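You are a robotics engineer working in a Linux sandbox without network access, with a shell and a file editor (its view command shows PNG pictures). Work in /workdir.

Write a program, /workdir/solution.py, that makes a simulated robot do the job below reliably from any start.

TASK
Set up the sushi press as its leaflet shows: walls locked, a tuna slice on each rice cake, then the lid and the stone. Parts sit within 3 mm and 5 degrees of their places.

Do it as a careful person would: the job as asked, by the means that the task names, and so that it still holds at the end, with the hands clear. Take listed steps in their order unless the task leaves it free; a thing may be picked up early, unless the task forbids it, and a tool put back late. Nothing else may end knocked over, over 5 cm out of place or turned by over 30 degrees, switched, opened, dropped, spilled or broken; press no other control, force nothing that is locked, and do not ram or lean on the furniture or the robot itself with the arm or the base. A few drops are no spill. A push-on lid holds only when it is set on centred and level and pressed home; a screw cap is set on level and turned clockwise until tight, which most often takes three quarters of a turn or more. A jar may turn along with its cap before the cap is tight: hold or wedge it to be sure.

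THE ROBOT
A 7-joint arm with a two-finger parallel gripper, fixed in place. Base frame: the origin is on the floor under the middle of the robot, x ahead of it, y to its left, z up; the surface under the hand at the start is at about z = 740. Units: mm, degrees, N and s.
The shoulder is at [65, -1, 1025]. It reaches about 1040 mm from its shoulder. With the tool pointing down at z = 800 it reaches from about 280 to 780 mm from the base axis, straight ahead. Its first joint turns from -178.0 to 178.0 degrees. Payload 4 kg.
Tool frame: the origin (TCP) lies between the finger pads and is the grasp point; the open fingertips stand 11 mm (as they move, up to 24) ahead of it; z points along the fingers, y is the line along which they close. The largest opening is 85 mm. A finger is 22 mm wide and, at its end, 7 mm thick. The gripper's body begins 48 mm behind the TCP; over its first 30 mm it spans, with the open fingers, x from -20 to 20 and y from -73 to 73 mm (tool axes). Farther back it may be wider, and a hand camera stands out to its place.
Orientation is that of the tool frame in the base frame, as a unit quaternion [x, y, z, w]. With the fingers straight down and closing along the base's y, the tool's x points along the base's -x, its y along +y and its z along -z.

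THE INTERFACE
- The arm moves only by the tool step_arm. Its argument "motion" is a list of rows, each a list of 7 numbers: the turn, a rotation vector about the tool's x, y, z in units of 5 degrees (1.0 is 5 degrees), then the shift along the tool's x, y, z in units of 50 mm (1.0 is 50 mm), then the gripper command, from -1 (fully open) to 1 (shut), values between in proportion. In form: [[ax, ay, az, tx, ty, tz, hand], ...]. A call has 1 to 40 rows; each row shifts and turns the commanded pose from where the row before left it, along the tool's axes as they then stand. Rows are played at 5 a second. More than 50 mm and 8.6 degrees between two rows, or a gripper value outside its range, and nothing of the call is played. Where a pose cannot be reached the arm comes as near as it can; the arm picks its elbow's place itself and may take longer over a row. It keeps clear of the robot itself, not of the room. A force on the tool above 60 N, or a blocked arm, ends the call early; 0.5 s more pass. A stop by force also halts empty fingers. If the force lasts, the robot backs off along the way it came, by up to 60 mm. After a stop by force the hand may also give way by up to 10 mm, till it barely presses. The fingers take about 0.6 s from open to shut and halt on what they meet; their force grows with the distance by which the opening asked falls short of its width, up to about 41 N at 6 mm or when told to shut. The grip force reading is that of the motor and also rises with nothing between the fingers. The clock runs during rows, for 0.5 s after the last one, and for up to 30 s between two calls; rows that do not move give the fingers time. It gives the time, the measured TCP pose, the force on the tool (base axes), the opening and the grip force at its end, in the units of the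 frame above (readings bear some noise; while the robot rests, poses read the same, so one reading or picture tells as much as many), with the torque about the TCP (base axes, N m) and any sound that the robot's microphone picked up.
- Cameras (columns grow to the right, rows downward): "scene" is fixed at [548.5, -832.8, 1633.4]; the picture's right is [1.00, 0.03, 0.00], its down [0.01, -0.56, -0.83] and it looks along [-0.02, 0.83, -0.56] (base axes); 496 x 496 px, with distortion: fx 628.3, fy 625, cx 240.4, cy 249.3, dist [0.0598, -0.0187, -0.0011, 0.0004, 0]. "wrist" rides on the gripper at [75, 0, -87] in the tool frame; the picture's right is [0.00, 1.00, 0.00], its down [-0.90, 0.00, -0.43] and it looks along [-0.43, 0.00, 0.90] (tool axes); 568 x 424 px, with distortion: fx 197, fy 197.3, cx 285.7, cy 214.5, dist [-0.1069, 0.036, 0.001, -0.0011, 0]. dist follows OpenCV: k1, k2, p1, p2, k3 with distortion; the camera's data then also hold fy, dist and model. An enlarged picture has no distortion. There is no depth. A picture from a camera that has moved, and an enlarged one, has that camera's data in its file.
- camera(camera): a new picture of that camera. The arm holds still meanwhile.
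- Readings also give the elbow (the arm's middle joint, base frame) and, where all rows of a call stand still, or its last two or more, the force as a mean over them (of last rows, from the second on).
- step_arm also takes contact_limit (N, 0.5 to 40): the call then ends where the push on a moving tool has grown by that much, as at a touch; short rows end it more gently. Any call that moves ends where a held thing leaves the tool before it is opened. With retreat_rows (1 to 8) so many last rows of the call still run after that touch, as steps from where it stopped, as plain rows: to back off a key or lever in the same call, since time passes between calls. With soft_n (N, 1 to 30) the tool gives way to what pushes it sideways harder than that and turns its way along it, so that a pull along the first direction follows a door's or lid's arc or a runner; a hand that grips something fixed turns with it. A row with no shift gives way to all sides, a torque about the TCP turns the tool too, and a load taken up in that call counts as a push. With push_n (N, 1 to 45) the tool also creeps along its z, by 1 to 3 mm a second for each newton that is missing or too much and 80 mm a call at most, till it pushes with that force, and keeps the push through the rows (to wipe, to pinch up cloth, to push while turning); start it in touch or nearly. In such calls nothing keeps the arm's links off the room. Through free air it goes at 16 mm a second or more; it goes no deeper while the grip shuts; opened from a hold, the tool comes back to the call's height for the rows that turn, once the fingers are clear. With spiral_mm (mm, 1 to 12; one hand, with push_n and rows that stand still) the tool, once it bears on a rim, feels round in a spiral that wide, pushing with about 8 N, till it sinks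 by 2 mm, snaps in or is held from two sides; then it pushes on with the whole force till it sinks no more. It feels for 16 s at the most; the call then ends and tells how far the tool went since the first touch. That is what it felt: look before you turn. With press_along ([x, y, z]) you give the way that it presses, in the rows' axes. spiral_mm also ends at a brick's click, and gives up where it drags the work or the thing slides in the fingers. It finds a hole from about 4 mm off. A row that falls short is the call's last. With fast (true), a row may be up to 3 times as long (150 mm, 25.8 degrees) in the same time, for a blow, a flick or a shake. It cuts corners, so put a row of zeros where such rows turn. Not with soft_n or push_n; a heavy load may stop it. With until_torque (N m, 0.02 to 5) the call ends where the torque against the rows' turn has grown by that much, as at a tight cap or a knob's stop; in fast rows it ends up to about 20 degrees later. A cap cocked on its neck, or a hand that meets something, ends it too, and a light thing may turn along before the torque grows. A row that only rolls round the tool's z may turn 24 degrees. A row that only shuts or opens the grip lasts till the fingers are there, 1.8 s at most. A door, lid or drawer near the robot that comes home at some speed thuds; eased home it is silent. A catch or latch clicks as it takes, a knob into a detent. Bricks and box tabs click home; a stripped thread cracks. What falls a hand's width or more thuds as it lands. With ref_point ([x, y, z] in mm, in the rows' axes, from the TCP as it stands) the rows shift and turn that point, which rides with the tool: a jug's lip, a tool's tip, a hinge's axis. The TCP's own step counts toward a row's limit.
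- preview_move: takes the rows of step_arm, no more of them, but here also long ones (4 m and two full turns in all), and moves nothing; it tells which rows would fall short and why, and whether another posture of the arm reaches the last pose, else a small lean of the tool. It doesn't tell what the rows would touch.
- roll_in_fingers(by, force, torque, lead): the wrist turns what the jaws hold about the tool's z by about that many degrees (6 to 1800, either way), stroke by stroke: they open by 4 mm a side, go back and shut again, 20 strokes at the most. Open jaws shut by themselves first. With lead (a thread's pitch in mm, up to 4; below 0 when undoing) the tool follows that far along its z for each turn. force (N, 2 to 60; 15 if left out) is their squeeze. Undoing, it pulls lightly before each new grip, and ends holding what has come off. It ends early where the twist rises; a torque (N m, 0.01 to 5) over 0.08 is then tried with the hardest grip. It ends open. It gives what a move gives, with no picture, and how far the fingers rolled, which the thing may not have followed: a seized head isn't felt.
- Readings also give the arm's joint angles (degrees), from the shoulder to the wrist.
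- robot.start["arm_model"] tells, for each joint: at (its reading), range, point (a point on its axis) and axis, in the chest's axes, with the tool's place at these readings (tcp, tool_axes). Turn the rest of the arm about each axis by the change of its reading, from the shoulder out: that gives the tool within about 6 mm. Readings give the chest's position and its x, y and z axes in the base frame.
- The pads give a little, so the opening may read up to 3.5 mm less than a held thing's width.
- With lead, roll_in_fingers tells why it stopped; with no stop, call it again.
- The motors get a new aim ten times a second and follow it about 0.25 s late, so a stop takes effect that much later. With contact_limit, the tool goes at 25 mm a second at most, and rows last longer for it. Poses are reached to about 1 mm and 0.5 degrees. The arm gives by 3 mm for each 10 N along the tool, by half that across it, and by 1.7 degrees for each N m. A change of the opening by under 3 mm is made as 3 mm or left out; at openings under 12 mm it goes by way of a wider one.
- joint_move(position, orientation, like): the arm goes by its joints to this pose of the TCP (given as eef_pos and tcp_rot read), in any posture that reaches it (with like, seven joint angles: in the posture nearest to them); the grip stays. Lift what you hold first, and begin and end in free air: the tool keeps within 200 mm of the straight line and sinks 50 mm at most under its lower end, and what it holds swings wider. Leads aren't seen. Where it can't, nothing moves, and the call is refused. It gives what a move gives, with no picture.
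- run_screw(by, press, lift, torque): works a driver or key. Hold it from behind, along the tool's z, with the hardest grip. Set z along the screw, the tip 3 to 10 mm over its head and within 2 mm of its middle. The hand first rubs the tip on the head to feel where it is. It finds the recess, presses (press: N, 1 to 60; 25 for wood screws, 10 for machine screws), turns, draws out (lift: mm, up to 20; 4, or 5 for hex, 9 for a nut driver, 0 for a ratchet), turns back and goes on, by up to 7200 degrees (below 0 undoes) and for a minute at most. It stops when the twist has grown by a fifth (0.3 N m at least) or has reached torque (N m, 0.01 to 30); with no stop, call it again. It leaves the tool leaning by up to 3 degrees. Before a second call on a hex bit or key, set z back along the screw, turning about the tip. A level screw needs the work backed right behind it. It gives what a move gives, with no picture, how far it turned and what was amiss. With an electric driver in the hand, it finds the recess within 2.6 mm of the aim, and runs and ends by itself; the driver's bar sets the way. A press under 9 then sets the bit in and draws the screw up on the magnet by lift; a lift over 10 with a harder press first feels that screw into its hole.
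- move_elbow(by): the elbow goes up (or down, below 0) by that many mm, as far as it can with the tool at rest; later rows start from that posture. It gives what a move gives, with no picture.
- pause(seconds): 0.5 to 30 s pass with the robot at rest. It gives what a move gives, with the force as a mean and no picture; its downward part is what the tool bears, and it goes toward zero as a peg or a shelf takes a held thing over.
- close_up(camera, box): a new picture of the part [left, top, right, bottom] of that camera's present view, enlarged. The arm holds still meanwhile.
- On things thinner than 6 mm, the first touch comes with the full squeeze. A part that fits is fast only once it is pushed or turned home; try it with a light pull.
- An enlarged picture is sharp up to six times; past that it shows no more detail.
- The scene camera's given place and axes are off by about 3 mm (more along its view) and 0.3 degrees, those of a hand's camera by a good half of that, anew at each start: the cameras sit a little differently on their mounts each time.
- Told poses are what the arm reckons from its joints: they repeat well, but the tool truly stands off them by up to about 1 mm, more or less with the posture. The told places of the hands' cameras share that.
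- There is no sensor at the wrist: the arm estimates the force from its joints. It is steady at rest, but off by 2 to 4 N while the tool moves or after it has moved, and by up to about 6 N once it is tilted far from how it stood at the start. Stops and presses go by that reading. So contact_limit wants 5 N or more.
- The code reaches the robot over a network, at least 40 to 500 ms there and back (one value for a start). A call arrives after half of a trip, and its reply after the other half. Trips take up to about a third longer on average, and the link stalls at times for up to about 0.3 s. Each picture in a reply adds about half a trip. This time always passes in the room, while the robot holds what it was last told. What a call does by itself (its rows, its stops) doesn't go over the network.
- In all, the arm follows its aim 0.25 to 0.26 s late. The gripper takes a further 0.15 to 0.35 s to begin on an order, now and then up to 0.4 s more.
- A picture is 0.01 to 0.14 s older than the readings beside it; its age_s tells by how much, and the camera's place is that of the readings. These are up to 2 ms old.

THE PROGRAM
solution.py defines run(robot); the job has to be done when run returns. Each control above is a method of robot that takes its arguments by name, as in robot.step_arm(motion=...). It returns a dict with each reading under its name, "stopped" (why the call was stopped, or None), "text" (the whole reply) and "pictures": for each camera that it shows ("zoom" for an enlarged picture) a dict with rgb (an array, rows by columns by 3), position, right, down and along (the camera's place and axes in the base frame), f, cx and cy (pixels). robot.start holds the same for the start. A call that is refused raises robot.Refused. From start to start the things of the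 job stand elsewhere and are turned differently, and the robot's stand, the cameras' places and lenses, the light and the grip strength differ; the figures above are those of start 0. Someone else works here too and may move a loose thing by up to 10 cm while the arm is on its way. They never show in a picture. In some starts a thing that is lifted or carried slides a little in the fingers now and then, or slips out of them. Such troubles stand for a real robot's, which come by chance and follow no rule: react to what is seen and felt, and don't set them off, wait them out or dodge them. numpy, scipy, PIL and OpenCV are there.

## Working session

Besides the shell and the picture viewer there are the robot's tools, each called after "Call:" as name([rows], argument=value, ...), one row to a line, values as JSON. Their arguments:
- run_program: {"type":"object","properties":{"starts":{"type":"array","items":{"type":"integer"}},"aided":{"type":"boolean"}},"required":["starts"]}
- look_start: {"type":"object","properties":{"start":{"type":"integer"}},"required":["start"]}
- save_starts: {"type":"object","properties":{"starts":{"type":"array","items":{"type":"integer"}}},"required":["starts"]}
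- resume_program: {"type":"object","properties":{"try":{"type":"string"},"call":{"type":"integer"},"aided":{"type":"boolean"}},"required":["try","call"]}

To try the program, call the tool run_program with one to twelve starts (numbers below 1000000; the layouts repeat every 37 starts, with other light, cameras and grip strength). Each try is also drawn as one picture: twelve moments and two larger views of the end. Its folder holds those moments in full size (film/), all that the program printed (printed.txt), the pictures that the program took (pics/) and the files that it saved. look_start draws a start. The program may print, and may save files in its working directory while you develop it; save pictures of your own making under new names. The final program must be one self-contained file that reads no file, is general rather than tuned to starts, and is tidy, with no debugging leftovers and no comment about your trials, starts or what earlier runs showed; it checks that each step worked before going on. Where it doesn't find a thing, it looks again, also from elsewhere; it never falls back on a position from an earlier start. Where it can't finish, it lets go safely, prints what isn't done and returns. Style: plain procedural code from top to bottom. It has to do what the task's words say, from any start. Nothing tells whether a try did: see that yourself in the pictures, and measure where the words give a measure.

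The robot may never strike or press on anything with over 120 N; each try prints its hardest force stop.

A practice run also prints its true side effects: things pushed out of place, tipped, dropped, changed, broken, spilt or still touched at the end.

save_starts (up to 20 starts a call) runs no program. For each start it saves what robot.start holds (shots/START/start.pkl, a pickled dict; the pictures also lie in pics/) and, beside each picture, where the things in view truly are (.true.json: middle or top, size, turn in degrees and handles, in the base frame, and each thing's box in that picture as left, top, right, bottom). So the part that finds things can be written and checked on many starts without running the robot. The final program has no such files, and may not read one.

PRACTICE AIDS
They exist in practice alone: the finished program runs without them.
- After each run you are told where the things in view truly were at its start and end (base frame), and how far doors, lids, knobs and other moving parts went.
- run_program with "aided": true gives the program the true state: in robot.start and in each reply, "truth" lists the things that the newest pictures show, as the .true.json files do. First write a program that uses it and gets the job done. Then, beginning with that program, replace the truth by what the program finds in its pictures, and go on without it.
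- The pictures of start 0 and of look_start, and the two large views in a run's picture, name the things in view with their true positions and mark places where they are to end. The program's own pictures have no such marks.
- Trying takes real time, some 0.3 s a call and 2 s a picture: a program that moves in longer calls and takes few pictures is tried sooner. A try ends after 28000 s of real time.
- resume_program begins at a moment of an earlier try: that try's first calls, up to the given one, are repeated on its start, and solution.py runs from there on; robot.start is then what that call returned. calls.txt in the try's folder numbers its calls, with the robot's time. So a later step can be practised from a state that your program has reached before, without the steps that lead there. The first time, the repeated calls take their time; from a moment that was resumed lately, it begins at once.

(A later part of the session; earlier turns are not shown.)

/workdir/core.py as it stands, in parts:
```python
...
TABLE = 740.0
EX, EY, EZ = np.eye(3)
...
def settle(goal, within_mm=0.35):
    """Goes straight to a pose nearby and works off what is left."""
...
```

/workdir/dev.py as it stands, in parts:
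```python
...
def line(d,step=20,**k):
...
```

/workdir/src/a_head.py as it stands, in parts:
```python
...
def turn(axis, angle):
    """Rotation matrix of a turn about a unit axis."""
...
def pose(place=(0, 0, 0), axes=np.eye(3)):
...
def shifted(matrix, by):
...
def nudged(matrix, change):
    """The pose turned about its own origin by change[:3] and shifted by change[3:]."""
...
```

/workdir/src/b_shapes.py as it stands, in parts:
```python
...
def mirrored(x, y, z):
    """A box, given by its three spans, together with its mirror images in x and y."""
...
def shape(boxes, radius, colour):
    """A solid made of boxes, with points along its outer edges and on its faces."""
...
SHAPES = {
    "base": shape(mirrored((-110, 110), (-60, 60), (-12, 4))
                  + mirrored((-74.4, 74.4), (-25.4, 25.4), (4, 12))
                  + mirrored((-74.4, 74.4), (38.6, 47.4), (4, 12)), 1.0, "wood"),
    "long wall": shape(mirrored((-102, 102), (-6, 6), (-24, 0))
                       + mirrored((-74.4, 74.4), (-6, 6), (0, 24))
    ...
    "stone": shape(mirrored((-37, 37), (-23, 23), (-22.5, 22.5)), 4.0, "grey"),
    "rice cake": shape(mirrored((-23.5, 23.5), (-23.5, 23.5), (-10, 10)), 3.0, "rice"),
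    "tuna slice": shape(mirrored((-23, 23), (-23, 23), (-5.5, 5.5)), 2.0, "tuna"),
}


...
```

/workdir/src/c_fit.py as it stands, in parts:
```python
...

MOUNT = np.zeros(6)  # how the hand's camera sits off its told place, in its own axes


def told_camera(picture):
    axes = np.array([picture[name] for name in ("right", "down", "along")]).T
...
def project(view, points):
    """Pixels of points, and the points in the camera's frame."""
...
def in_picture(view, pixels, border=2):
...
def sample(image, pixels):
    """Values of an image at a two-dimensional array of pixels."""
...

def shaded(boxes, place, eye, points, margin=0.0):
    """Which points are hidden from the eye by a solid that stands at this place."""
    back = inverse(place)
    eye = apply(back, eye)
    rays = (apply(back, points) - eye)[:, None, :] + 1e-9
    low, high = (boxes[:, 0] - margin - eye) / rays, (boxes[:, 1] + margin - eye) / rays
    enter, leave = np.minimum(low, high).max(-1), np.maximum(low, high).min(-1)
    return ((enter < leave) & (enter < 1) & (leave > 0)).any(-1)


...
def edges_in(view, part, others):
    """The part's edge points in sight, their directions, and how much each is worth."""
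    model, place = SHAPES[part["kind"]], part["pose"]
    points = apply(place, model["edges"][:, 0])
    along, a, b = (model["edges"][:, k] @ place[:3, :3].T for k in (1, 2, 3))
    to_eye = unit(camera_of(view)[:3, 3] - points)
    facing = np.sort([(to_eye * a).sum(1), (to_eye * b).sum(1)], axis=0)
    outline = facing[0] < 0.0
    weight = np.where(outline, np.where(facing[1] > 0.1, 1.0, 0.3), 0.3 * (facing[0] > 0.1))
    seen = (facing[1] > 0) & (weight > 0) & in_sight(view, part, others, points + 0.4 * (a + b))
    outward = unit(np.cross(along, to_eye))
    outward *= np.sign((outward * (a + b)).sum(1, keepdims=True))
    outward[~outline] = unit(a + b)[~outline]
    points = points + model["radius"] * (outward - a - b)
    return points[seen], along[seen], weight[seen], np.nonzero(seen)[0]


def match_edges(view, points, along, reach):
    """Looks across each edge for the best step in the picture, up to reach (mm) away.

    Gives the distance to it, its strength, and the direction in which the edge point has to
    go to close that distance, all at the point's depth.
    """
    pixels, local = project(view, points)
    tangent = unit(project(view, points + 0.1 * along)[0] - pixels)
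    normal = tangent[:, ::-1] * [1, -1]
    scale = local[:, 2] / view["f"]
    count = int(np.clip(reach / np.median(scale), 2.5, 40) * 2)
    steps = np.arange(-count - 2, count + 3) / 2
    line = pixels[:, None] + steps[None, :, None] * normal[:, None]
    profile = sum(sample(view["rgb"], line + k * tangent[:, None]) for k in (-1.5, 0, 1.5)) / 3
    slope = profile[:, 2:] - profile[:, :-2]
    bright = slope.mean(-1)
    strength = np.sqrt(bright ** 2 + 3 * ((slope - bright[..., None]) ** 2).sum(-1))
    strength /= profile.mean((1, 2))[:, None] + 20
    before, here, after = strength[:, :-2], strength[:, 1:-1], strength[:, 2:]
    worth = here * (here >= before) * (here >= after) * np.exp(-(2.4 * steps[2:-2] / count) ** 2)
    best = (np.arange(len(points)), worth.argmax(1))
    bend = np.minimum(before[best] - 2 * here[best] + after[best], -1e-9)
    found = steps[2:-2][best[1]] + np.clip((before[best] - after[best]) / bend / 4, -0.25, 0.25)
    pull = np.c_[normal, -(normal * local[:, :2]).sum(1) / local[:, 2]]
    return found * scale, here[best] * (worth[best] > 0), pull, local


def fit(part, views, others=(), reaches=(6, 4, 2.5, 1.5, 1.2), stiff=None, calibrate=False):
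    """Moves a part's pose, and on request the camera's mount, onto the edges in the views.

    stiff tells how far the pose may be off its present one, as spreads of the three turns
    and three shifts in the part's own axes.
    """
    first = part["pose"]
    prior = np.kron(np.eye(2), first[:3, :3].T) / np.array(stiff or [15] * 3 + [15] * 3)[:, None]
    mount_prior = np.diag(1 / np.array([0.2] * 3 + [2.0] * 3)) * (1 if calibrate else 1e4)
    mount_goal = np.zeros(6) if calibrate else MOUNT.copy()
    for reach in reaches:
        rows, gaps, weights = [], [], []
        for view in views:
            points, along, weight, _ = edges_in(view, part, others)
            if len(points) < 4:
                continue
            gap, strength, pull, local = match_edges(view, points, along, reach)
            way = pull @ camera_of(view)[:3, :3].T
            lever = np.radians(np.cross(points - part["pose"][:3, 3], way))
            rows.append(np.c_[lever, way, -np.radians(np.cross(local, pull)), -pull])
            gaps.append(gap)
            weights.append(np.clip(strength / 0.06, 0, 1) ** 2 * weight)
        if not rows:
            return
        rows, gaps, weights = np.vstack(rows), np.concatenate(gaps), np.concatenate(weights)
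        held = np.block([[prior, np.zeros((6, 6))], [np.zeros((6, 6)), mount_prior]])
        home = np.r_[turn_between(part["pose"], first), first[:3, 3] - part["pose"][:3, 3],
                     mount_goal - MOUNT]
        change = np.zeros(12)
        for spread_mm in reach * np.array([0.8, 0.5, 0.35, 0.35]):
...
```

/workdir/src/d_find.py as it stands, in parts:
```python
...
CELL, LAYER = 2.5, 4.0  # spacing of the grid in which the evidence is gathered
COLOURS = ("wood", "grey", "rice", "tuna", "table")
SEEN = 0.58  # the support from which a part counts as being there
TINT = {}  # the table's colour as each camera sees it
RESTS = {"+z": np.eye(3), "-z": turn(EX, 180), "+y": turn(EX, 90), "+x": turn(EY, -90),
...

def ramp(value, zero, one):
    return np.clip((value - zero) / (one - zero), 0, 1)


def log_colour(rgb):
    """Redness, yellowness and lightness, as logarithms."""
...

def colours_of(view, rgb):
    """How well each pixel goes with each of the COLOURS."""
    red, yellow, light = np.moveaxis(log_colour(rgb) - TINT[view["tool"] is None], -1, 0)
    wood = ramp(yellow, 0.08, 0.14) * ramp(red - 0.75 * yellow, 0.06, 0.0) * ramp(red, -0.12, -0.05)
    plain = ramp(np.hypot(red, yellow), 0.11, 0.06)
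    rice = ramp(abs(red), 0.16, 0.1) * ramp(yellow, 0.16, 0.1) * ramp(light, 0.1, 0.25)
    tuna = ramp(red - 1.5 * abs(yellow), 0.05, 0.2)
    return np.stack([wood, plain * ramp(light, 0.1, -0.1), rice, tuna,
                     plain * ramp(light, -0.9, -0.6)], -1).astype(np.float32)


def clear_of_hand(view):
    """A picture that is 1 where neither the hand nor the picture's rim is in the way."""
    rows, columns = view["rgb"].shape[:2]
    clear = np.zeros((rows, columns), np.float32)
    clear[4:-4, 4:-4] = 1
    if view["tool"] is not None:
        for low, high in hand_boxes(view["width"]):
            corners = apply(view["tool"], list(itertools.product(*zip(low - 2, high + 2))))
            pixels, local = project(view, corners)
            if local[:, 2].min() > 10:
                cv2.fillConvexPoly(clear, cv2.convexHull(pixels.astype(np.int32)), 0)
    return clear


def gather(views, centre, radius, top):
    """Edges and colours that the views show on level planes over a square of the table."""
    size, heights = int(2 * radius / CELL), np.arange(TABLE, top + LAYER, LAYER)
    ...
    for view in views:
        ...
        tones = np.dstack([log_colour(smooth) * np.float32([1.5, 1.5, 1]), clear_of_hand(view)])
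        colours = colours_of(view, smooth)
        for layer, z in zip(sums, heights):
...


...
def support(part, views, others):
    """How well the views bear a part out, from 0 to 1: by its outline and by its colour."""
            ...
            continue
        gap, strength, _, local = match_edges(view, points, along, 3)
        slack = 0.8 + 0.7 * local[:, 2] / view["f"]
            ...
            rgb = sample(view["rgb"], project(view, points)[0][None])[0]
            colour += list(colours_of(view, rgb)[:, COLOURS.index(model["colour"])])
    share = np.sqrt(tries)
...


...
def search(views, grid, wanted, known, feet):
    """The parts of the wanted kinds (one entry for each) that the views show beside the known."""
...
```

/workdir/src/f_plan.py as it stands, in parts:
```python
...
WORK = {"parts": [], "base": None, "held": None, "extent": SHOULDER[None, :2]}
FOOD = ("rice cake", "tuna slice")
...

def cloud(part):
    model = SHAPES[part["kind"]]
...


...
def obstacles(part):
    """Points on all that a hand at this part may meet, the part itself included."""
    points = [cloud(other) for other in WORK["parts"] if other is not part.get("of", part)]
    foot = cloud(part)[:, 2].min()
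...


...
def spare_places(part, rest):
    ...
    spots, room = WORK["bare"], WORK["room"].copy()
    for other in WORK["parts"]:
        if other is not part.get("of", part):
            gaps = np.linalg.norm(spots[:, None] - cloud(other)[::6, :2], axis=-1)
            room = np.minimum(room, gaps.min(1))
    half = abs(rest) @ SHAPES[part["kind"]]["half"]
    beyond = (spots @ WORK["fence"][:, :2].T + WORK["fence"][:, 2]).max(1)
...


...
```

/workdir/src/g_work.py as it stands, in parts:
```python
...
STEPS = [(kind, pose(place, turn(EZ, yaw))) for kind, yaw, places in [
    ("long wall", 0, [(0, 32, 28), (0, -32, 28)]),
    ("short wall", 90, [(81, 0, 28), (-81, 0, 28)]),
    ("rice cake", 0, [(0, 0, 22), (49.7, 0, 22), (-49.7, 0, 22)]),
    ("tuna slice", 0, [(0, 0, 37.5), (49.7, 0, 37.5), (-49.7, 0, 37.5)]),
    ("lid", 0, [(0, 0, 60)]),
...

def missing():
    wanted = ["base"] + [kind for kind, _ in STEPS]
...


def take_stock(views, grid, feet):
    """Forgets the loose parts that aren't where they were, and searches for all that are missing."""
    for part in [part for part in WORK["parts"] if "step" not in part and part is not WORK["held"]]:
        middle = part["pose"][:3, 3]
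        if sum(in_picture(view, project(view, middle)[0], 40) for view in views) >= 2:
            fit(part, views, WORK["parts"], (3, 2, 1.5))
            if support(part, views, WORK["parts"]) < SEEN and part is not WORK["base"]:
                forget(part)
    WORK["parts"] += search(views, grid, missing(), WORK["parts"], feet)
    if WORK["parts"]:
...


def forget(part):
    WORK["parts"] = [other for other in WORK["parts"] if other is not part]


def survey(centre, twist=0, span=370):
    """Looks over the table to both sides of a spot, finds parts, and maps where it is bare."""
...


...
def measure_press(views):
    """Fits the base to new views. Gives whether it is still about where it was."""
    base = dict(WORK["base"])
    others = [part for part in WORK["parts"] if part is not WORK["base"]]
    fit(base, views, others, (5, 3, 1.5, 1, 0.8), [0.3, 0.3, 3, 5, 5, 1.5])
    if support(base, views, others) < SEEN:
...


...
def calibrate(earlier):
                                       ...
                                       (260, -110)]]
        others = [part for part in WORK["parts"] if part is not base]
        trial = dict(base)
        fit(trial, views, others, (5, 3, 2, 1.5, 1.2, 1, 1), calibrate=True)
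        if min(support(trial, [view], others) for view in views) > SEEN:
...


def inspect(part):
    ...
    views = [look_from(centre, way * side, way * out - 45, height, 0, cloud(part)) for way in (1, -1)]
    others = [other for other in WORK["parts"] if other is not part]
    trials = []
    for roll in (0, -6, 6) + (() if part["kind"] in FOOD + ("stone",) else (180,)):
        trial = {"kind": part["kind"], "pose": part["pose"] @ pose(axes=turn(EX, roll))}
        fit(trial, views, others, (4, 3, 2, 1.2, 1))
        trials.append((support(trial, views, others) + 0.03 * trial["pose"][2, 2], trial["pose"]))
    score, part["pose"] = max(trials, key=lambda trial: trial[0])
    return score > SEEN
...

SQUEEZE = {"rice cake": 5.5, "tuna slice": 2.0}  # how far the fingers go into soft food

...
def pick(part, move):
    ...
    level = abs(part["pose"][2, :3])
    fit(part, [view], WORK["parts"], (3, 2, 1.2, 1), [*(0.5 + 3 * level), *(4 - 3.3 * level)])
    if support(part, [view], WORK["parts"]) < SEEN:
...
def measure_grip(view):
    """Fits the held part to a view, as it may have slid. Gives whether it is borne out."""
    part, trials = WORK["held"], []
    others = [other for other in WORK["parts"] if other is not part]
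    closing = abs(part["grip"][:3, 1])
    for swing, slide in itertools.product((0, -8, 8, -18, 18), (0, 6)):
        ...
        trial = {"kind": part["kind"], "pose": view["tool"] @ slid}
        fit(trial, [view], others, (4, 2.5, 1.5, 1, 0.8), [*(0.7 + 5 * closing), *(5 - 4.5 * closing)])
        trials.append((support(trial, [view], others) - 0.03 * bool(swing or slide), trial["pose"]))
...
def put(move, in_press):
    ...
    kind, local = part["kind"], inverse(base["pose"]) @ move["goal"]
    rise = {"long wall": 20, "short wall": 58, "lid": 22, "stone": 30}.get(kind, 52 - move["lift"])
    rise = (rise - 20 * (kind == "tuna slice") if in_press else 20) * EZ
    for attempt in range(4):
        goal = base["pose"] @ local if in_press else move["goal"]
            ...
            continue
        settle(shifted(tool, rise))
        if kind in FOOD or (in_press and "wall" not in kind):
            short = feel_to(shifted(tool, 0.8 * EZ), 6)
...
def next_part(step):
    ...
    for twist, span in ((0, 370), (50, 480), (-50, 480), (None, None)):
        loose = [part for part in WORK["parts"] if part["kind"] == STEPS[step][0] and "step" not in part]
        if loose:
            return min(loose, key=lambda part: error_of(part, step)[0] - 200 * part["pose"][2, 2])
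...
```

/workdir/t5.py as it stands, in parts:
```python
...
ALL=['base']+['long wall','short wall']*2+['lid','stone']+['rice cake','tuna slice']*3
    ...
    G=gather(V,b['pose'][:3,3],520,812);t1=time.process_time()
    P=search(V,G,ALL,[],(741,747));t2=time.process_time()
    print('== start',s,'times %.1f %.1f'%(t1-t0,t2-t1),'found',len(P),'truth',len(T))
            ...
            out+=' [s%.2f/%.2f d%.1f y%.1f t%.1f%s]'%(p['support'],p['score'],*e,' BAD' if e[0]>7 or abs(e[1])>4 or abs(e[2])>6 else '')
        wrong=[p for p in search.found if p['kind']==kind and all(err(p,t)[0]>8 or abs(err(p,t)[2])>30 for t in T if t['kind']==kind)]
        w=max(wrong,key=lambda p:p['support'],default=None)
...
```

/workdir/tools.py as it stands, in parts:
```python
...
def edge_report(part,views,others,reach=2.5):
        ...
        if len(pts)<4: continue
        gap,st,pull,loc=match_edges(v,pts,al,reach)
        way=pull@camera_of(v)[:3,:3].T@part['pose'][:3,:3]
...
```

```bash
cd /workdir && python - <<'E'
def sub(f,*pairs):
    s=open(f).read()
    for a,b in pairs:
        assert s.count(a)==1,(f,a,s.count(a))
        s=s.replace(a,b)
    open(f,'w').write(s)
open('/workdir/ed.py','w').write('''def sub(f,*pairs):
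    s=open('/workdir/src/'+f).read()
    for a,b in pairs:
        assert s.count(a)==1,(f,a,s.count(a))
        s=s.replace(a,b)
    open('/workdir/src/'+f,'w').write(s)
def cut(f,a,b,new=''):
    s=open('/workdir/src/'+f).read();i=s.index(a);j=s.index(b,i) if b else len(s)
    open('/workdir/src/'+f,'w').write(s[:i]+new+s[j:]);return s[i:j]
''')
from ed import *
sub('b_shapes.py',('(-10, 10)), 3.0, "rice")','(-10, 10)), 3.6, "rice")'),
('''2.0, "tuna"),
}
''','''0.0, "tuna"),
}
# A slice is measured by the red field on its top.
SHAPES["tuna slice"]["edges"] = np.array([
    edge for edge in shape(mirrored((-19.5, 19.5), (-19.5, 19.5), (5, 5.5)), 0, "")["edges"]
    if edge[0, 2] == 5.5])
'''))
blk=cut('d_find.py','def ramp','def clear_of_hand')
cut('d_find.py','COLOURS = ','SEEN = ');cut('d_find.py','TINT = {}','RESTS = ')
blk=blk[:blk.index('def colours_of')]+'''def colour_match(view, rgb, colour, in_light=False):
    """How well pixels go with a colour, from 0 to 1. Lightness counts only for things in_light."""
    red, yellow, light = np.moveaxis(log_colour(rgb) - TINT[view["tool"] is None], -1, 0)
    if colour == "wood":
        return ramp(yellow, 0.08, 0.14) * ramp(red - 0.75 * yellow, 0.08, 0) * ramp(red, -0.12, -0.05)
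    if colour == "tuna":
        glare = ramp(light, 0.2, 0.35) * ramp(yellow, 0.1, 0.05) * (not in_light)
        return np.maximum(ramp(red - 1.5 * abs(yellow), 0.05, 0.2), glare)
    if colour == "rice":
        pale = ramp(abs(red - 0.04), 0.2, 0.12) * ramp(abs(yellow - 0.04), 0.24, 0.14)
        return pale * ramp(light, 0.1, 0.25) * ramp(yellow, 0.16, 0.1) if in_light else pale
    plain = ramp(np.hypot(red, yellow), 0.11, 0.06)
    if colour == "table":
        return plain * ramp(light, -0.9, -0.6)
    return plain * ramp(light, 0.1, -0.1) if in_light else ramp(np.hypot(red, yellow), 0.2, 0.1)


'''
sub('c_fit.py',('''in its own axes

''','''in its own axes
TINT = {}  # the table's colour as each camera sees it

'''),('def shaded(',blk+'def shaded('),
('''    outward *= np.sign((outward * (a + b)).sum(1, keepdims=True))
''','''    side = np.sign((outward * (a + b)).sum(1, keepdims=True))
    outward, along = side * outward, -side * along
'''),
('''    """The part's edge points in sight, their directions, and how much each is worth."""''',
'''    """The part's edge points in sight: places, directions, worth and indices.

    In the picture, the part lies to the right of each direction.
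    """'''),
('def match_edges(view, points, along, reach):','def match_edges(view, points, along, colour, reach):'),
('''    before, here, after = strength[:, :-2], strength[:, 1:-1], strength[:, 2:]
    worth = here * (here >= before) * (here >= after) * np.exp(-(2.4 * steps[2:-2] / count) ** 2)
''','''    before, here, after = strength[:, :-2], strength[:, 1:-1], strength[:, 2:]
    inside = sample(view["rgb"], line[:, 2:-2] - 2.5 * normal[:, None])
    sure = 0.25 + 0.75 * colour_match(view, inside, colour)
    worth = here * sure * (here >= before) * (here >= after)
    worth *= np.exp(-(2.4 * steps[2:-2] / count) ** 2)
'''),
('here[best] * (worth[best] > 0), pull','(here * sure)[best] * (worth[best] > 0), pull'),
('''            gap, strength, pull, local = match_edges(view, points, along, reach)''','''            gap, strength, pull, local = match_edges(view, points, along, colour, reach)'''),
('''    first = part["pose"]
''','''    first, colour = part["pose"], SHAPES[part["kind"]]["colour"]
'''),
('np.clip(strength / 0.06, 0, 1) ** 2 * weight)','0.1 * np.clip(strength / 0.06, 0, 1) ** 2 * weight)'))
sub('d_find.py',('SEEN = ','COLOURS = ("wood", "grey", "rice", "tuna", "table")\nSEEN = '),
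('colours = colours_of(view, smooth)','colours = np.dstack([colour_match(view, smooth, name, True) for name in COLOURS])'),
('match_edges(view, points, along, 3)','match_edges(view, points, along, model["colour"], 3)'),
('colours_of(view, rgb)[:, COLOURS.index(model["colour"])]','colour_match(view, rgb, model["colour"])'))
cut('g_work.py','def take_stock','    WORK["parts"] += search','''def take_stock(views, grid, feet):
    """Forgets the loose parts that aren't where they were, and searches for all that are missing."""
    for part in loose_parts():
        if sum(in_picture(view, project(view, part["pose"][:3, 3])[0], 40) for view in views) >= 2:
            trial, others = dict(part), all_but(part)
            fit(trial, views, others, (3, 2, 1.5), [3] * 6)
            if support(trial, views, others) < SEEN:
                WORK["parts"] = others
''')
cut('g_work.py','def forget','def survey')
sub('g_work.py',('def missing():','''def loose_parts():
    return [part for part in WORK["parts"] if "step" not in part and part["kind"] != "base"
            and part is not WORK["held"]]


def levelled(place):
    """The pose with the axis that is nearest to the vertical turned right into it."""
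    axis = place[:3, abs(place[2, :3]).argmax()]
    return nudged(place, np.r_[np.degrees(np.arcsin(np.cross(axis, EZ) * np.sign(axis[2]))), 0, 0, 0])


def on_table(base):
    """A copy of the base, set level and at the height that it must have."""
    place = levelled(base["pose"])
    return dict(base, pose=shifted(place, (TABLE + 12 - place[2, 3]) * EZ))


def missing():'''),
('''    base = dict(WORK["base"])
    others = [part for part in WORK["parts"] if part is not WORK["base"]]
    fit(base, views, others, (5, 3, 1.5, 1, 0.8), [0.3, 0.3, 3, 5, 5, 1.5])''','''    base, others = on_table(WORK["base"]), all_but(WORK["base"])
    fit(base, views, others, (5, 3, 1.5, 1, 0.8), [0.1, 0.1, 3, 5, 5, 0.5])'''),
('''        others = [part for part in WORK["parts"] if part is not base]
        trial = dict(base)
        fit(trial, views, others, (5, 3, 2, 1.5, 1.2, 1, 1), calibrate=True)''','''        trial, others = on_table(base), all_but(base)
        fit(trial, views, others, (5, 4, 3, 2, 1.5, 1.2, 1, 1), [0.2, 0.2, 5, 9, 9, 0.1], True)'''),
('''    others = [other for other in WORK["parts"] if other is not part]
    trials = []
    for roll in (0, -6, 6) + (() if part["kind"] in FOOD + ("stone",) else (180,)):
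        trial = {"kind": part["kind"], "pose": part["pose"] @ pose(axes=turn(EX, roll))}
        fit(trial, views, others, (4, 3, 2, 1.2, 1))
        trials.append((support(trial, views, others) + 0.03 * trial["pose"][2, 2], trial["pose"]))
''','''    others, trials = all_but(part), []
    for flip, roll in itertools.product((0, 180) if "wood" in SHAPES[part["kind"]]["colour"] else (0,),
                                        (None, 0, -6, 6)):
        place = part["pose"] @ pose(axes=turn(EX, flip + (roll or 0)))
        trial = {"kind": part["kind"], "pose": levelled(place) if roll is None else place}
        turns = 0.1 + 9 * abs(trial["pose"][2, :3]) if roll is None else [15] * 3
        fit(trial, views, others, (4, 3, 2, 1.2, 1), [*turns, 15, 15, 15])
        likely = 0.03 * (trial["pose"][2, 2] + (roll is None))
        trials.append((support(trial, views, others) + likely, trial["pose"]))
'''),
('''    part, trials = WORK["held"], []
    others = [other for other in WORK["parts"] if other is not part]
''','''    part, others, trials = WORK["held"], all_but(WORK["held"]), []
'''),
('''[*(0.5 + 3 * level), *(4 - 3.3 * level)]''','''[*(0.3 + 3 * level), *(4 - 3.5 * level)]'''),
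('''[*(0.7 + 5 * closing), *(5 - 4.5 * closing)]''','''[*(0.5 + 3 * closing), *(3 - 2.5 * closing)]'''),
('''    rise = {"long wall": 20, "short wall": 58, "lid": 22, "stone": 30}.get(kind, 52 - move["lift"])
    rise = (rise - 20 * (kind == "tuna slice") if in_press else 20) * EZ
''','''    entry = max(0, SINKS[kind] - move["lift"]) if in_press else 0
    rise = (entry + 15) * EZ
'''),
('''        settle(shifted(tool, rise))
''','''        settle(shifted(tool, (entry + 3) * EZ))
'''),
('''SQUEEZE = {''','''SINKS = {"long wall": 8, "short wall": 48, "rice cake": 40, "tuna slice": 20, "lid": 9,
         "stone": 18}  # how deep each part goes in between others
SQUEEZE = {'''),
('''        loose = [part for part in WORK["parts"] if part["kind"] == STEPS[step][0] and "step" not in part]
''','''        loose = [part for part in loose_parts() if part["kind"] == STEPS[step][0]]
'''),
('            forget(part)\n','            WORK["parts"] = all_but(part)\n'))
sub('f_plan.py',('def cloud(part):','''def all_but(part):
    """The known parts without this one, or without the one that it is a planned stand-in for."""
    return [other for other in WORK["parts"] if other is not part.get("of", part)]


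def cloud(part):'''),
('''[cloud(other) for other in WORK["parts"] if other is not part.get("of", part)]''','[cloud(other) for other in all_but(part)]'),
('''    for other in WORK["parts"]:
        if other is not part.get("of", part):
            gaps = np.linalg.norm(spots[:, None] - cloud(other)[::6, :2], axis=-1)
            room = np.minimum(room, gaps.min(1))
''','''    for other in all_but(part):
        gaps = np.linalg.norm(spots[:, None] - cloud(other)[::6, :2], axis=-1)
        room = np.minimum(room, gaps.min(1))
'''))
E
sed -i "s/match_edges(v,pts,al,reach)/match_edges(v,pts,al,SHAPES[part['kind']]['colour'],reach)/" tools.py
./build.sh; python - <<'E'
s=open('/workdir/t5.py').read()
s=s.replace("P=search(V,G,ALL,[],(741,747))","F=[];sp=C.support;C.support=lambda p,v,o:(lambda r:(F.append(dict(p,support=r,score=0)),r)[1])(sp(p,v,o));P=search(V,G,ALL,[],(741,747));C.support=sp").replace('search.found','F')
open('/workdir/t5.py','w').write(s)
E
export OMP_NUM_THREADS=1 OPENBLAS_NUM_THREADS=1 && (python t5.py 2 7 9 > /tmp/o1 & python t5.py 11 31 34 > /tmp/o2; wait; cat /tmp/o1 /tmp/o2)
```

```text
== start 2 times 3.6 8.0 found 13 truth 13
  base        [s0.88/0.70 d3.6 y-0.3 t0.5]  | wrong: 0.50/0.00
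  lid         [s0.92/0.50 d2.6 y-0.3 t-2.6]  | wrong: 0.75/0.00
  long wall   [s0.91/0.68 d2.4 y0.1 t0.5] [s0.82/0.70 d1.3 y0.2 t4.3]  | wrong: 0.82/0.00
  rice cake   [s0.92/0.79 d4.0 y-0.3 t1.4] [s0.89/0.80 d4.0 y-0.5 t2.0] [s0.88/0.81 d4.0 y-0.9 t2.0]  | wrong: 0.52/0.00
  short wall  [s0.96/0.68 d3.1 y0.2 t0.2] [s0.94/0.71 d4.1 y0.6 t0.4]  | wrong: 0.79/0.00
  stone       [s0.88/0.58 d3.1 y0.9 t1.1]  | wrong: 0.34/0.00
  tuna slice  [s0.98/0.70 d4.2 y-0.4 t0.3] [s0.95/0.58 d4.4 y-0.7 t1.4] [s0.95/0.65 d3.6 y-0.3 t1.1]  | wrong: 0.21/0.00
== start 7 times 3.7 10.6 found 13 truth 13
  base        [s0.83/0.68 d2.2 y0.2 t0.1]  | wrong: 0.32/0.00
  lid         [s0.75/0.63 d2.5 y-0.6 t1.6]  | wrong: 0.74/0.00
  long wall   [s0.89/0.69 d3.1 y-0.5 t2.9] [s0.88/0.73 d2.4 y-0.5 t2.1]  | wrong: 0.73/0.00
  rice cake   [s0.88/0.77 d2.6 y0.3 t1.0] [s0.87/0.74 d1.9 y-0.4 t1.1] [s0.83/0.80 d2.2 y0.1 t1.2]  | wrong: 0.43/0.00
  short wall  [s0.87/0.61 d4.0 y0.4 t-1.6] [s0.77/0.78 d3.5 y0.2 t1.1]  | wrong: 0.70/0.00
  stone       [s0.75/0.49 d3.2 y0.5 t-0.0]  | wrong: 0.45/0.00
  tuna slice  [s0.96/0.73 d2.3 y-0.2 t2.5] [s0.95/0.73 d2.2 y-0.4 t2.2] [s0.93/0.71 d3.0 y0.4 t2.8] 
== start 9 times 3.5 8.6 found 13 truth 13
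  base        [s0.91/0.74 d5.0 y-0.0 t0.1]  | wrong: 0.41/0.00
  lid         [s0.93/0.66 d4.8 y0.3 t-0.4]  | wrong: 0.90/0.00
  long wall   [s0.91/0.71 d4.4 y-0.1 t0.6] [s0.91/0.70 d3.9 y-0.1 t1.3]  | wrong: 0.89/0.00
  rice cake   [s0.96/0.88 d4.3 y0.4 t1.1] [s0.95/0.80 d4.4 y-0.4 t2.0] [s0.92/0.85 d4.5 y-0.1 t2.5]  | wrong: 0.59/0.00
  short wall  [s0.96/0.84 d4.7 y-0.0 t0.5] [s0.96/0.73 d4.6 y0.2 t-0.1]  | wrong: 0.79/0.00
  stone       [s0.90/0.58 d4.1 y-0.1 t0.7]  | wrong: 0.48/0.00
  tuna slice  [s0.99/0.52 d4.9 y-0.0 t0.4] [s0.98/0.47 d4.6 y0.8 t2.7] [s0.96/0.48 d4.4 y-0.5 t0.9] 
== start 11 times 3.7 9.5 found 13 truth 13
  base        [s0.94/0.68 d4.9 y0.0 t0.5]  | wrong: 0.56/0.00
  lid         [s0.95/0.67 d3.8 y-0.6 t0.8]  | wrong: 0.83/0.00
  long wall   [s0.96/0.65 d4.5 y-0.4 t0.2] [s0.95/0.67 d5.0 y-0.6 t1.0]  | wrong: 0.87/0.00
  rice cake   [s0.94/0.40 d5.1 y0.9 t1.0] [s0.86/0.80 d4.5 y-0.5 t1.7] [s0.86/0.82 d5.2 y0.1 t1.2]  | wrong: 0.45/0.00
  short wall  [s0.99/0.76 d4.1 y-0.2 t0.6] [s0.95/0.84 d4.0 y-0.2 t0.7]  | wrong: 0.77/0.00
  stone       [s0.92/0.68 d4.2 y-0.7 t0.7]  | wrong: 0.53/0.00
  tuna slice  [s0.98/0.48 d4.6 y0.7 t1.7] [s0.97/0.69 d4.1 y1.0 t2.9] [s0.97/0.46 d3.5 y0.4 t0.8] 
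== start 31 times 3.5 10.6 found 13 truth 13
  base        [s0.83/0.73 d2.1 y-0.2 t0.4]  | wrong: 0.31/0.00
  lid         [s0.79/0.55 d3.0 y0.1 t2.0]  | wrong: 0.78/0.00
  long wall   [s0.86/0.76 d2.8 y-0.1 t2.2] [s0.85/0.72 d2.5 y-0.1 t1.9]  | wrong: 0.80/0.00
  rice cake   [s0.88/0.83 d2.0 y-0.5 t0.8] [s0.85/0.87 d2.4 y-0.0 t0.3] [s0.85/0.76 d2.0 y-0.0 t0.5]  | wrong: 0.40/0.00
  short wall  [s0.86/0.78 d2.7 y0.3 t0.8] [s0.82/0.78 d3.0 y0.1 t0.5]  | wrong: 0.67/0.00
  stone       [s0.86/0.46 d2.1 y0.6 t-0.9]  | wrong: 0.33/0.00
  tuna slice  [s0.96/0.74 d2.5 y-0.4 t2.9] [s0.93/0.73 d3.4 y-0.1 t2.1] [s0.83/0.67 d2.0 y-0.6 t0.1] 
== start 34 times 3.6 8.0 found 13 truth 13
  base        [s0.86/0.71 d2.9 y0.5 t0.1]  | wrong: 0.57/0.00
  lid         [s0.91/0.65 d2.2 y-0.2 t0.8]  | wrong: 0.70/0.00
  long wall   [s0.89/0.71 d3.2 y0.1 t-0.2] [s0.83/0.75 d4.2 y0.3 t4.1]  | wrong: 0.83/0.00
  rice cake   [s0.92/0.66 d3.6 y1.1 t3.4] [s0.88/0.79 d3.1 y1.0 t0.7] [s0.85/0.85 d2.7 y0.4 t0.4]  | wrong: 0.65/0.00
  short wall  [s0.93/0.82 d3.8 y0.2 t0.4] [s0.92/0.81 d3.1 y0.2 t0.4]  | wrong: 0.73/0.00
  stone       [s0.85/0.56 d2.7 y-0.9 t1.0]  | wrong: 0.41/0.00
  tuna slice  [s0.98/0.55 d3.0 y0.0 t0.6] [s0.96/0.69 d3.0 y0.2 t1.4] [s0.96/0.65 d3.2 y0.4 t1.5] 
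```

Call:
run_program(starts=[1,3])

```text
start 1: the program ran to its end; ended at 699 s after 456 calls; force stops 0; side effects: none; picture: runs/010_start1/film.png
truly, at the start (base frame, mm): press base middle [476.0, 390.0, 752.0], turned -48.0 degrees; long press wall middle [294.0, 577.0, 772.0], turned -47.0 degrees; short press wall middle [188.0, 559.0, 772.0], turned -47.0 degrees; long press wall middle [261.0, 546.0, 772.0], turned -47.0 degrees; short press wall middle [269.0, 472.0, 772.0], turned -47.0 degrees; rice cake middle [494.0, 118.0, 754.0], turned -66.0 degrees; tuna slice middle [527.0, 46.0, 749.0], turned -66.0 degrees; rice cake middle [560.0, 148.0, 754.0], turned -66.0 degrees; tuna slice middle [593.0, 75.0, 749.0], turned -66.0 degrees; rice cake middle [625.0, 178.0, 754.0], turned -66.0 degrees; tuna slice middle [658.0, 105.0, 749.0], turned -66.0 degrees; press lid middle [61.0, 507.0, 765.0], turned 125.0 degrees; press stone middle [254.0, 390.0, 770.0], turned -14.0 degrees; draining board middle [221.0, 509.0, 747.0], turned -47.0 degrees; grinder nut middle [13.0, 734.0, 893.0], turned -45.0 degrees; grinder head middle [13.0, 734.0, 865.0], turned -45.0 degrees
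truly, at the end (base frame, mm): press base middle [476.0, 390.0, 752.0], turned -49.0 degrees; long press wall middle [501.0, 412.0, 780.0], turned -49.0 degrees; short press wall middle [530.0, 330.0, 780.0], turned -139.0 degrees; long press wall middle [452.0, 370.0, 780.0], turned -49.0 degrees; short press wall middle [423.0, 452.0, 780.0], turned -139.0 degrees; rice cake middle [494.0, 118.0, 754.0], turned -66.0 degrees; tuna slice middle [527.0, 46.0, 749.0], turned -66.0 degrees; rice cake middle [478.0, 392.0, 774.0], turned 42.0 degrees; tuna slice middle [593.0, 75.0, 749.0], turned -66.0 degrees; rice cake middle [352.0, 271.0, 750.0], turned 41.0 degrees; tuna slice middle [658.0, 105.0, 749.0], turned -66.0 degrees; press lid middle [61.0, 507.0, 765.0], turned 125.0 degrees; press stone middle [254.0, 390.0, 770.0], turned -14.0 degrees; sushi plate middle [576.0, 112.0, 744.0], turned -66.0 degrees
0.94
       tuna slice [594.18  76.8  750.18] yaw 24.86 tilt 2.00 s0.94
       base [476.64 392.17 753.04] yaw 90.36 tilt 63.80 s0.91
       stone [253.8  391.98 770.18] yaw 166.10 tilt 1.45 s0.88
       rice cake [352.69 272.78 749.37] yaw 130.58 tilt 0.83 s0.93
       rice cake [472.98 152.45 760.28] yaw 87.76 tilt 97.10 s0.61
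[ 609.4] missing []
[ 615.0] inspect rice cake True [352.97 271.8  750.58] yaw 130.52 tilt 0.00 s0.95
[ 615.0] plan stops 0 cpu 0.0 None
[ 615.0] plan stops 1 cpu 0.6 None
[ 615.0] plan stops 2 cpu 20.8 None
[ 615.0] plan stops 3 cpu 524.0 None
Trying again: there is no way to take the rice cake
[ 652.3]   press False [476.64 392.17 753.04] yaw 90.36 tilt 63.80 s0.00
[ 652.3] look_near [352.97 271.8  750.58] cpu 2
       tuna slice [659.64 106.79 750.78] yaw 114.62 tilt 1.20 s0.98
       lid [ 60.37 508.85 765.46] yaw 125.38 tilt 0.70 s0.96
       tuna slice [527.77  46.92 751.03] yaw 114.01 tilt 7.82 s0.95
       rice cake [494.98 119.91 753.9 ] yaw 24.56 tilt 1.11 s0.94
       tuna slice [594.18  76.8  750.18] yaw 24.86 tilt 2.00 s0.94
       base [476.64 392.17 753.04] yaw 90.36 tilt 63.80 s0.91
       stone [253.8  391.98 770.18] yaw 166.10 tilt 1.45 s0.88
       rice cake [472.98 152.45 760.28] yaw 87.76 tilt 97.10 s0.61
       rice cake [352.78 272.58 749.9 ] yaw 40.55 tilt 0.62 s0.94
[ 652.3] missing []
[ 657.6] inspect rice cake True [352.71 271.95 750.15] yaw 40.63 tilt 0.00 s0.91
[ 657.6] plan stops 0 cpu 0.0 None
[ 657.6] plan stops 1 cpu 0.5 None
[ 657.6] plan stops 2 cpu 17.4 None
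[ 657.6] plan stops 3 cpu 506.8 None
Trying again: there is no way to take the rice cake
[ 695.9]   press False [476.64 392.17 753.04] yaw 90.36 tilt 63.80 s0.00
[ 695.9] look_near [352.71 271.95 750.15] cpu 2
       tuna slice [659.64 106.79 750.78] yaw 114.62 tilt 1.20 s0.98
       lid [ 60.37 508.85 765.46] yaw 125.38 tilt 0.70 s0.96
       tuna slice [527.77  46.92 751.03] yaw 114.01 tilt 7.82 s0.95
       rice cake [494.98 119.91 753.9 ] yaw 24.56 tilt 1.11 s0.94
       tuna slice [594.18  76.8  750.18] yaw 24.86 tilt 2.00 s0.94
       base [476.64 392.17 753.04] yaw 90.36 tilt 63.80 s0.91
       stone [253.8  391.98 770.18] yaw 166.10 tilt 1.45 s0.88
       rice cake [352.76 272.6  749.84] yaw 40.54 tilt 0.65 s0.94
[ 695.9] missing ['rice cake']
Stopped: the rice cake can't be brought to its place
Not done: rice cake, rice cake, rice cake, tuna slice, tuna slice, tuna slice, lid, stone
[ 699.4] end; real 1684 s cpu 1125 s, pictures 155

start 3: the simulator could not run this start; take another
```

```bash
cd /workdir; ls runs | tail -3; ls runs/010_start3 2>/dev/null | head; grep -v '^       ' runs/010_start1/printed.txt | sed -n 1,100p | cut -c1-210
```

```text
009_start1
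010_start1
010_start3
o020_inspect.jpg
o021_inspect.jpg
o022_hover.jpg
o023_put.jpg
o024_sits.jpg
o025_inspect.jpg
o026_inspect.jpg
o027_hover.jpg
o028_put.jpg
o029_sits.jpg
[  25.9] missing []
[  60.7] mount [ 0.01  0.09  0.04  0.17 -0.09  2.75] base [475.96 391.15 752.01] yaw 131.63 tilt 0.06
[  69.4] inspect long wall True [261.08 547.51 773.16] yaw 133.08 tilt 0.01 s0.97
[  69.4] plan stops 0 cpu 0.5 cost 2.7 width 12 open 30 release 24 lift 0.0 grip [-0.   0.  26.5] from [ 70. 583. 800.   0.   0.  63.] to [ 43. 539. 806.   0.  -0.  88.]
[  75.9]   feel short -0.85 side [ 0.1  -0.3   0.85] F [-0.9, -0.3, 1.3] 
[  75.9]   hover [261.19 547.7  773.15] yaw 133.03 tilt 0.01 s0.95 joints [ 78.  51.  16.  75. -15.  56.  74.]
[  77.5]   opening 0 -> (12.0, 36.3)
[  82.2]   in hand True s0.87 slid(tool) [-0.76  0.04  0.64] [ 0.02  0.12 -0.01] w 12.0 f 36.3 joints [ 53.  44.  17.  85. -14.  53. 100.]
[  82.2]   press True [476.09 390.84 752.08] yaw 131.60 tilt 0.00 s0.96
[  86.6]   feel short 3.52 side [-0.1  -0.72 -3.53] F [-0.9, -0.4, 0.7] stopped in row 3: the force on the tool changed by as much as was asked; the commanded pose now lies on the row's line, as far along as th
[  87.8]   opening 24 -> (24.1, 0.2)
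[  89.3]   press True [476.17 390.89 752.09] yaw 131.52 tilt 0.01 s0.95
[  89.3] SITS 0 long wall True rel [ 0.94 31.64 28.03] rot [-0.06 -0.02  0.09] s0.95
[  94.6] inspect long wall True [293.83 578.02 772.86] yaw 133.07 tilt 0.01 s0.97
[  94.6] plan stops 0 cpu 0.0 cost 2.7 width 12 open 30 release 24 lift 0.0 grip [-0.   0.  26.5] from [ 68. 624. 799.   0.   0.  65.] to [ 43. 603. 807.   0.  -0.  88.]
[ 102.0]   feel short 0.05 side [-0.6   0.23 -0.04] F [0.3, -0.9, 0.7] 
[ 102.0]   hover [293.79 577.73 772.86] yaw 133.02 tilt 0.01 s0.94 joints [ 75.  56.  15.  63. -14.  62.  74.]
[ 103.2]   opening 0 -> (12.0, 35.9)
[ 107.9]   in hand True s0.87 slid(tool) [-0.21 -0.25  0.39] [-0.1   0.01 -0.02] w 12.0 f 35.8 joints [ 50.  52.  14.  68. -13.  63.  97.]
[ 107.9]   press True [475.93 390.96 752.02] yaw 131.64 tilt 0.00 s0.98
[ 112.9]   feel short 3.74 side [ 0.02  0.05 -3.75] F [-0.9, -0.8, 5.7] 
[ 114.6]   opening 24 -> (24.1, 0.1)
[ 116.0]   press True [476.01 390.97 751.94] yaw 131.69 tilt 0.00 s0.91
[ 116.0] SITS 1 long wall True rel [  0.21 -31.88  27.87] rot [-0.08 -0.1   0.11] s0.96
[ 121.4] inspect short wall True [269.21 472.53 772.25] yaw 133.03 tilt 0.00 s0.93
[ 121.4] plan stops 0 cpu 0.4 cost 2.5 width 12 open 30 release 24 lift 0.0 grip [-0.   0.  26.5] from [ 66. 517. 799.   0.   0.  67.] to [ 51. 579. 806.  -0.   0. -10.]
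[ 131.3]   feel short -0.97 side [ 0.38 -0.19  0.97] F [-0.4, 0.1, 0.4] 
[ 131.3]   hover [269.68 472.42 772.27] yaw 132.98 tilt 0.01 s0.95 joints [ 74.  44.  13.  91. -13.  46.  77.]
[ 132.6]   opening 0 -> (12.0, 35.6)
[ 138.5]   in hand True s0.92 slid(tool) [ 0.21 -0.18 -0.25] [-0.06 -0.09 -0.11] w 12.0 f 35.4 joints [ 69.  49.  37.  73. -29.  68.  11.]
[ 138.5]   press True [475.97 391.63 752.1 ] yaw 131.64 tilt 0.00 s0.83
[ 145.2]   feel short 3.61 side [ 0.3   0.9  -3.62] F [-1.6, -1.0, 0.9] stopped in row 11: the force on the tool changed by as much as was asked; the commanded pose now lies on the row's line, as far along as t
[ 146.2]   opening 24 -> (23.5, 0.1)
[ 147.6]   press True [476.36 391.47 752.02] yaw 131.57 tilt 0.00 s0.85
[ 147.6] SITS 2 short wall True rel [81.06  1.3  28.34] rot [  0.19   0.01 -90.1 ] s0.94
[ 152.8] inspect short wall True [187.08 560.44 773.28] yaw 133.05 tilt 0.00 s0.95
[ 152.8] plan stops 0 cpu 0.0 cost 2.4 width 12 open 30 release 24 lift 0.0 grip [-0.   0.  26.5] from [ 77. 575. 800.   0.  -0.  56.] to [ 35. 575. 807.   0.  -0.   6.]
[ 159.6]   feel short 0.04 side [ 0.02 -0.22 -0.04] F [0.7, -1.3, 0.5] 
[ 159.6]   hover [187.12 560.18 773.26] yaw 132.95 tilt 0.01 s0.94 joints [80. 50.  6. 76. -6. 54. 60.]
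[ 161.1]   opening 0 -> (12.0, 35.9)
[ 166.9]   in hand True s0.90 slid(tool) [ 0.38 -0.2   0.34] [-0.06  0.47 -0.13] w 12.0 f 36.1 joints [ 50.  47.  28.  73. -22.  66.  22.]
[ 166.9]   press True [476.42 391.72 752.11] yaw 131.61 tilt 0.00 s0.91
[ 173.8]   feel short 4.32 side [ 0.88  1.4  -4.32] F [-0.1, -1.1, 1.9] stopped in row 11: the force on the tool changed by as much as was asked; the commanded pose now lies on the row's line, as far along as t
[ 175.0]   opening 24 -> (23.5, 0.0)
[ 176.5]   press True [476.69 391.61 752.07] yaw 131.57 tilt 0.00 s0.90
[ 176.5] SITS 3 short wall True rel [-81.01   1.45  28.31] rot [  0.08   0.02 -90.12] s0.94
[ 180.2] inspect rice cake True [560.39 148.95 754.52] yaw 24.48 tilt 4.57 s0.93
[ 180.2] plan stops 0 cpu 0.1 cost 6.1 width 47 open 65 release 59 lift 0.0 grip [ 0.    0.   24.18] from [ 16. 522. 779.   5.   1. -82.] to [ 43. 572. 798.   0.   0.  -2.]
[ 187.8]   feel short -0.37 side [-0.76  0.93  0.46] F [-1.0, -1.0, 1.9] 
[ 187.8]   hover [559.78 149.36 754.56] yaw 24.51 tilt 4.57 s0.93 joints [ 40.  54.  47.  90. -49.  60. -43.]
[ 189.3]   opening 41.5 -> (42.3, 3.1)
[ 195.6]   in hand True s0.85 slid(tool) [-2.82  0.    5.91] [ 0.   -8.09 -0.01] w 42.3 f 2.7 joints [ 58.  47.  28.  76. -23.  63.  15.]
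[ 195.6]   press True [476.06 391.65 752.02] yaw 131.65 tilt 0.00 s0.88
[ 197.0]   in hand True s0.84 slid(tool) [-0.04  0.01  0.04] [ 0.01 -0.06 -0.01] w 42.3 f 3.0 joints [ 60.  42.  28.  86. -24.  50.  17.]
[ 197.0]   press True [476.66 391.9  752.01] yaw 131.26 tilt 0.00 s0.92
Trying again: stopped in row 6: the held thing left the tool; the commanded pose is now the measured one
[ 207.3]   feel short 2.40 side [-1.24 -0.81 -2.41] F [-0.1, -0.5, 3.7] 
[ 208.6]   opening 56.3 -> (56.3, 0.0)
[ 218.3]   press True [477.01 392.96 752.02] yaw 131.43 tilt 0.00 s0.91
[ 218.3] look_near [375.31 245.68 753.58] cpu 2
[ 218.3] missing []
[ 223.1] inspect rice cake True [384.18 253.58 751.04] yaw 41.05 tilt 0.00 s0.95
[ 223.1] plan stops 0 cpu 0.0 cost 6.1 width 47 open 65 release 59 lift 0.0 grip [ 0.    0.   24.18] from [ 38. 412. 775.   0.  -0. -87.] to [ 43. 573. 798.  -0.  -0.  -2.]
[ 232.2]   feel short -0.18 side [-0.51 -0.04  0.18] F [0.4, -1.5, 0.2] 
[ 232.2]   hover [383.59 253.96 751.  ] yaw 41.12 tilt 0.00 s0.89 joints [ 66.  43.  42. 114. -45.  40. -45.]
[ 233.4]   opening 41.5 -> (42.3, 3.4)
[ 239.3]   in hand True s0.84 slid(tool) [-2.71  0.    6.58] [ 0.   -7.84 -0.  ] w 42.3 f 3.2 joints [ 56.  47.  24.  74. -19.  63.  12.]
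[ 239.3]   press True [475.94 391.17 752.  ] yaw 131.41 tilt 0.00 s0.89
[ 240.7]   in hand True s0.88 slid(tool) [-0.16  0.   -0.33] [ 0.   -0.23 -0.  ] w 42.3 f 2.8 joints [ 57.  41.  24.  86. -20.  49.  14.]
[ 240.7]   press True [476.01 391.24 752.01] yaw 131.41 tilt 0.00 s0.95
[ 247.0]   feel short 6.02 side [-0.44 -0.58 -6.01] F [-0.7, -1.6, -1.1] stopped in row 9: the force on the tool changed by as much as was asked; the commanded pose now lies on the row's line, as far along as t
[ 248.5]   in hand False s0.51 slid(tool) [ 6.22 -0.    1.74] [ 0.    8.48 -0.  ] w 42.3 f 2.7 joints [ 57.  41.  24.  86. -20.  49.  14.]
Trying again: the rice cake doesn't show in the fingers
[ 253.1]   feel short 0.68 side [-0.51 -0.38 -0.69] F [-0.3, -0.7, -0.9] 
[ 254.4]   opening 56.3 -> (56.0, 0.2)
[ 263.7]   press True [476.9  392.94 751.99] yaw 131.44 tilt 0.00 s0.95
[ 263.7] look_near [374.43 245.13 755.05] cpu 1
[ 263.7] missing []
[ 269.0] inspect rice cake True [387.19 256.43 750.7 ] yaw 131.51 tilt 0.00 s0.95
[ 269.0] plan stops 0 cpu 0.0 cost 5.9 width 47 open 65 release 59 lift 0.0 grip [ 0.    0.   24.18] from [ 38. 416. 775.   0.  -0.   3.] to [ 43. 573. 798.  -0.  -0.  -2.]
[ 273.6]   feel short 0.63 side [-0.34  0.11 -0.63] F [0.4, -0.3, 1.1] 
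[ 273.6]   hover [386.96 256.02 750.69] yaw 131.51 tilt 0.00 s0.91 joints [ 51.  39.  19. 113. -22.  32.  24.]
[ 275.6]   opening 41.5 -> (44.8, 9.3)
[ 277.1]   STOP stopped in row 3: the held thing left the tool; the commanded pose is now the measured one [387.8 256.4 790.9]
Trying again: stopped in row 3: the held thing left the tool; the commanded pose is now the measured one
[ 278.4]   opening 55.7 -> (55.7, 0.0)
[ 287.8]   press True [476.88 392.79 751.95] yaw 131.46 tilt 0.01 s0.96
[ 287.8] look_near [387.57 256.29 766.59] cpu 1
[ 287.8] missing []
[ 293.2] inspect rice cake True [385.94 257.7  750.48] yaw 131.64 tilt 0.00 s0.66
[ 293.2] plan stops 0 cpu 0.0 cost 5.9 width 47 open 65 release 59 lift 0.0 grip [ 0.    0.   24.18] from [ 38. 416. 775.   0.  -0.   3.] to [ 43. 573. 798.   0.   0.  -2.]
[ 298.7]   feel short -0.54 side [-0.3  -0.05  0.55] F [0.0, -0.6, 1.3] 
[ 298.7]   hover [385.7  257.25 750.47] yaw 131.60 tilt 0.00 s0.64 joints [ 50.  38.  17. 113. -20.  31.  22.]
[ 300.0]   opening 41.5 -> (42.0, 1.7)
[ 303.9]   in hand True s0.77 slid(tool) [-3.74  0.02  5.43] [ 0.   -8.11  0.  ] w 42.0 f 1.1 joints [ 54.  46.  20.  75. -17.  62.  10.]
[ 303.9]   press True [475.85 391.25 752.01] yaw 131.41 tilt 0.01 s0.90
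[ 305.3]   in hand True s0.72 slid(tool) [0.78 0.02 0.46] [ 0.   -0.02 -0.  ] w 42.0 f 1.1 joints [ 55.  41.  20.  86. -18.  48.  12.]
[ 305.3]   press True [475.57 391.75 752.02] yaw 131.44 tilt 0.01 s0.94
[ 311.8]   feel short 2.80 side [-0.15 -0.12 -2.8 ] F [0.2, -0.6, 0.7] stopped in row 9: the force on the tool changed by as much as was asked; the commanded pose now lies on the row's line, as far along as the
[ 313.2]   in hand False s0.54 slid(tool) [-5.22 -0.   -1.28] [-0.   -8.08  0.  ] w 42.0 f 1.9 joints [ 55.  40.  19.  86. -17.  48.  12.]
```

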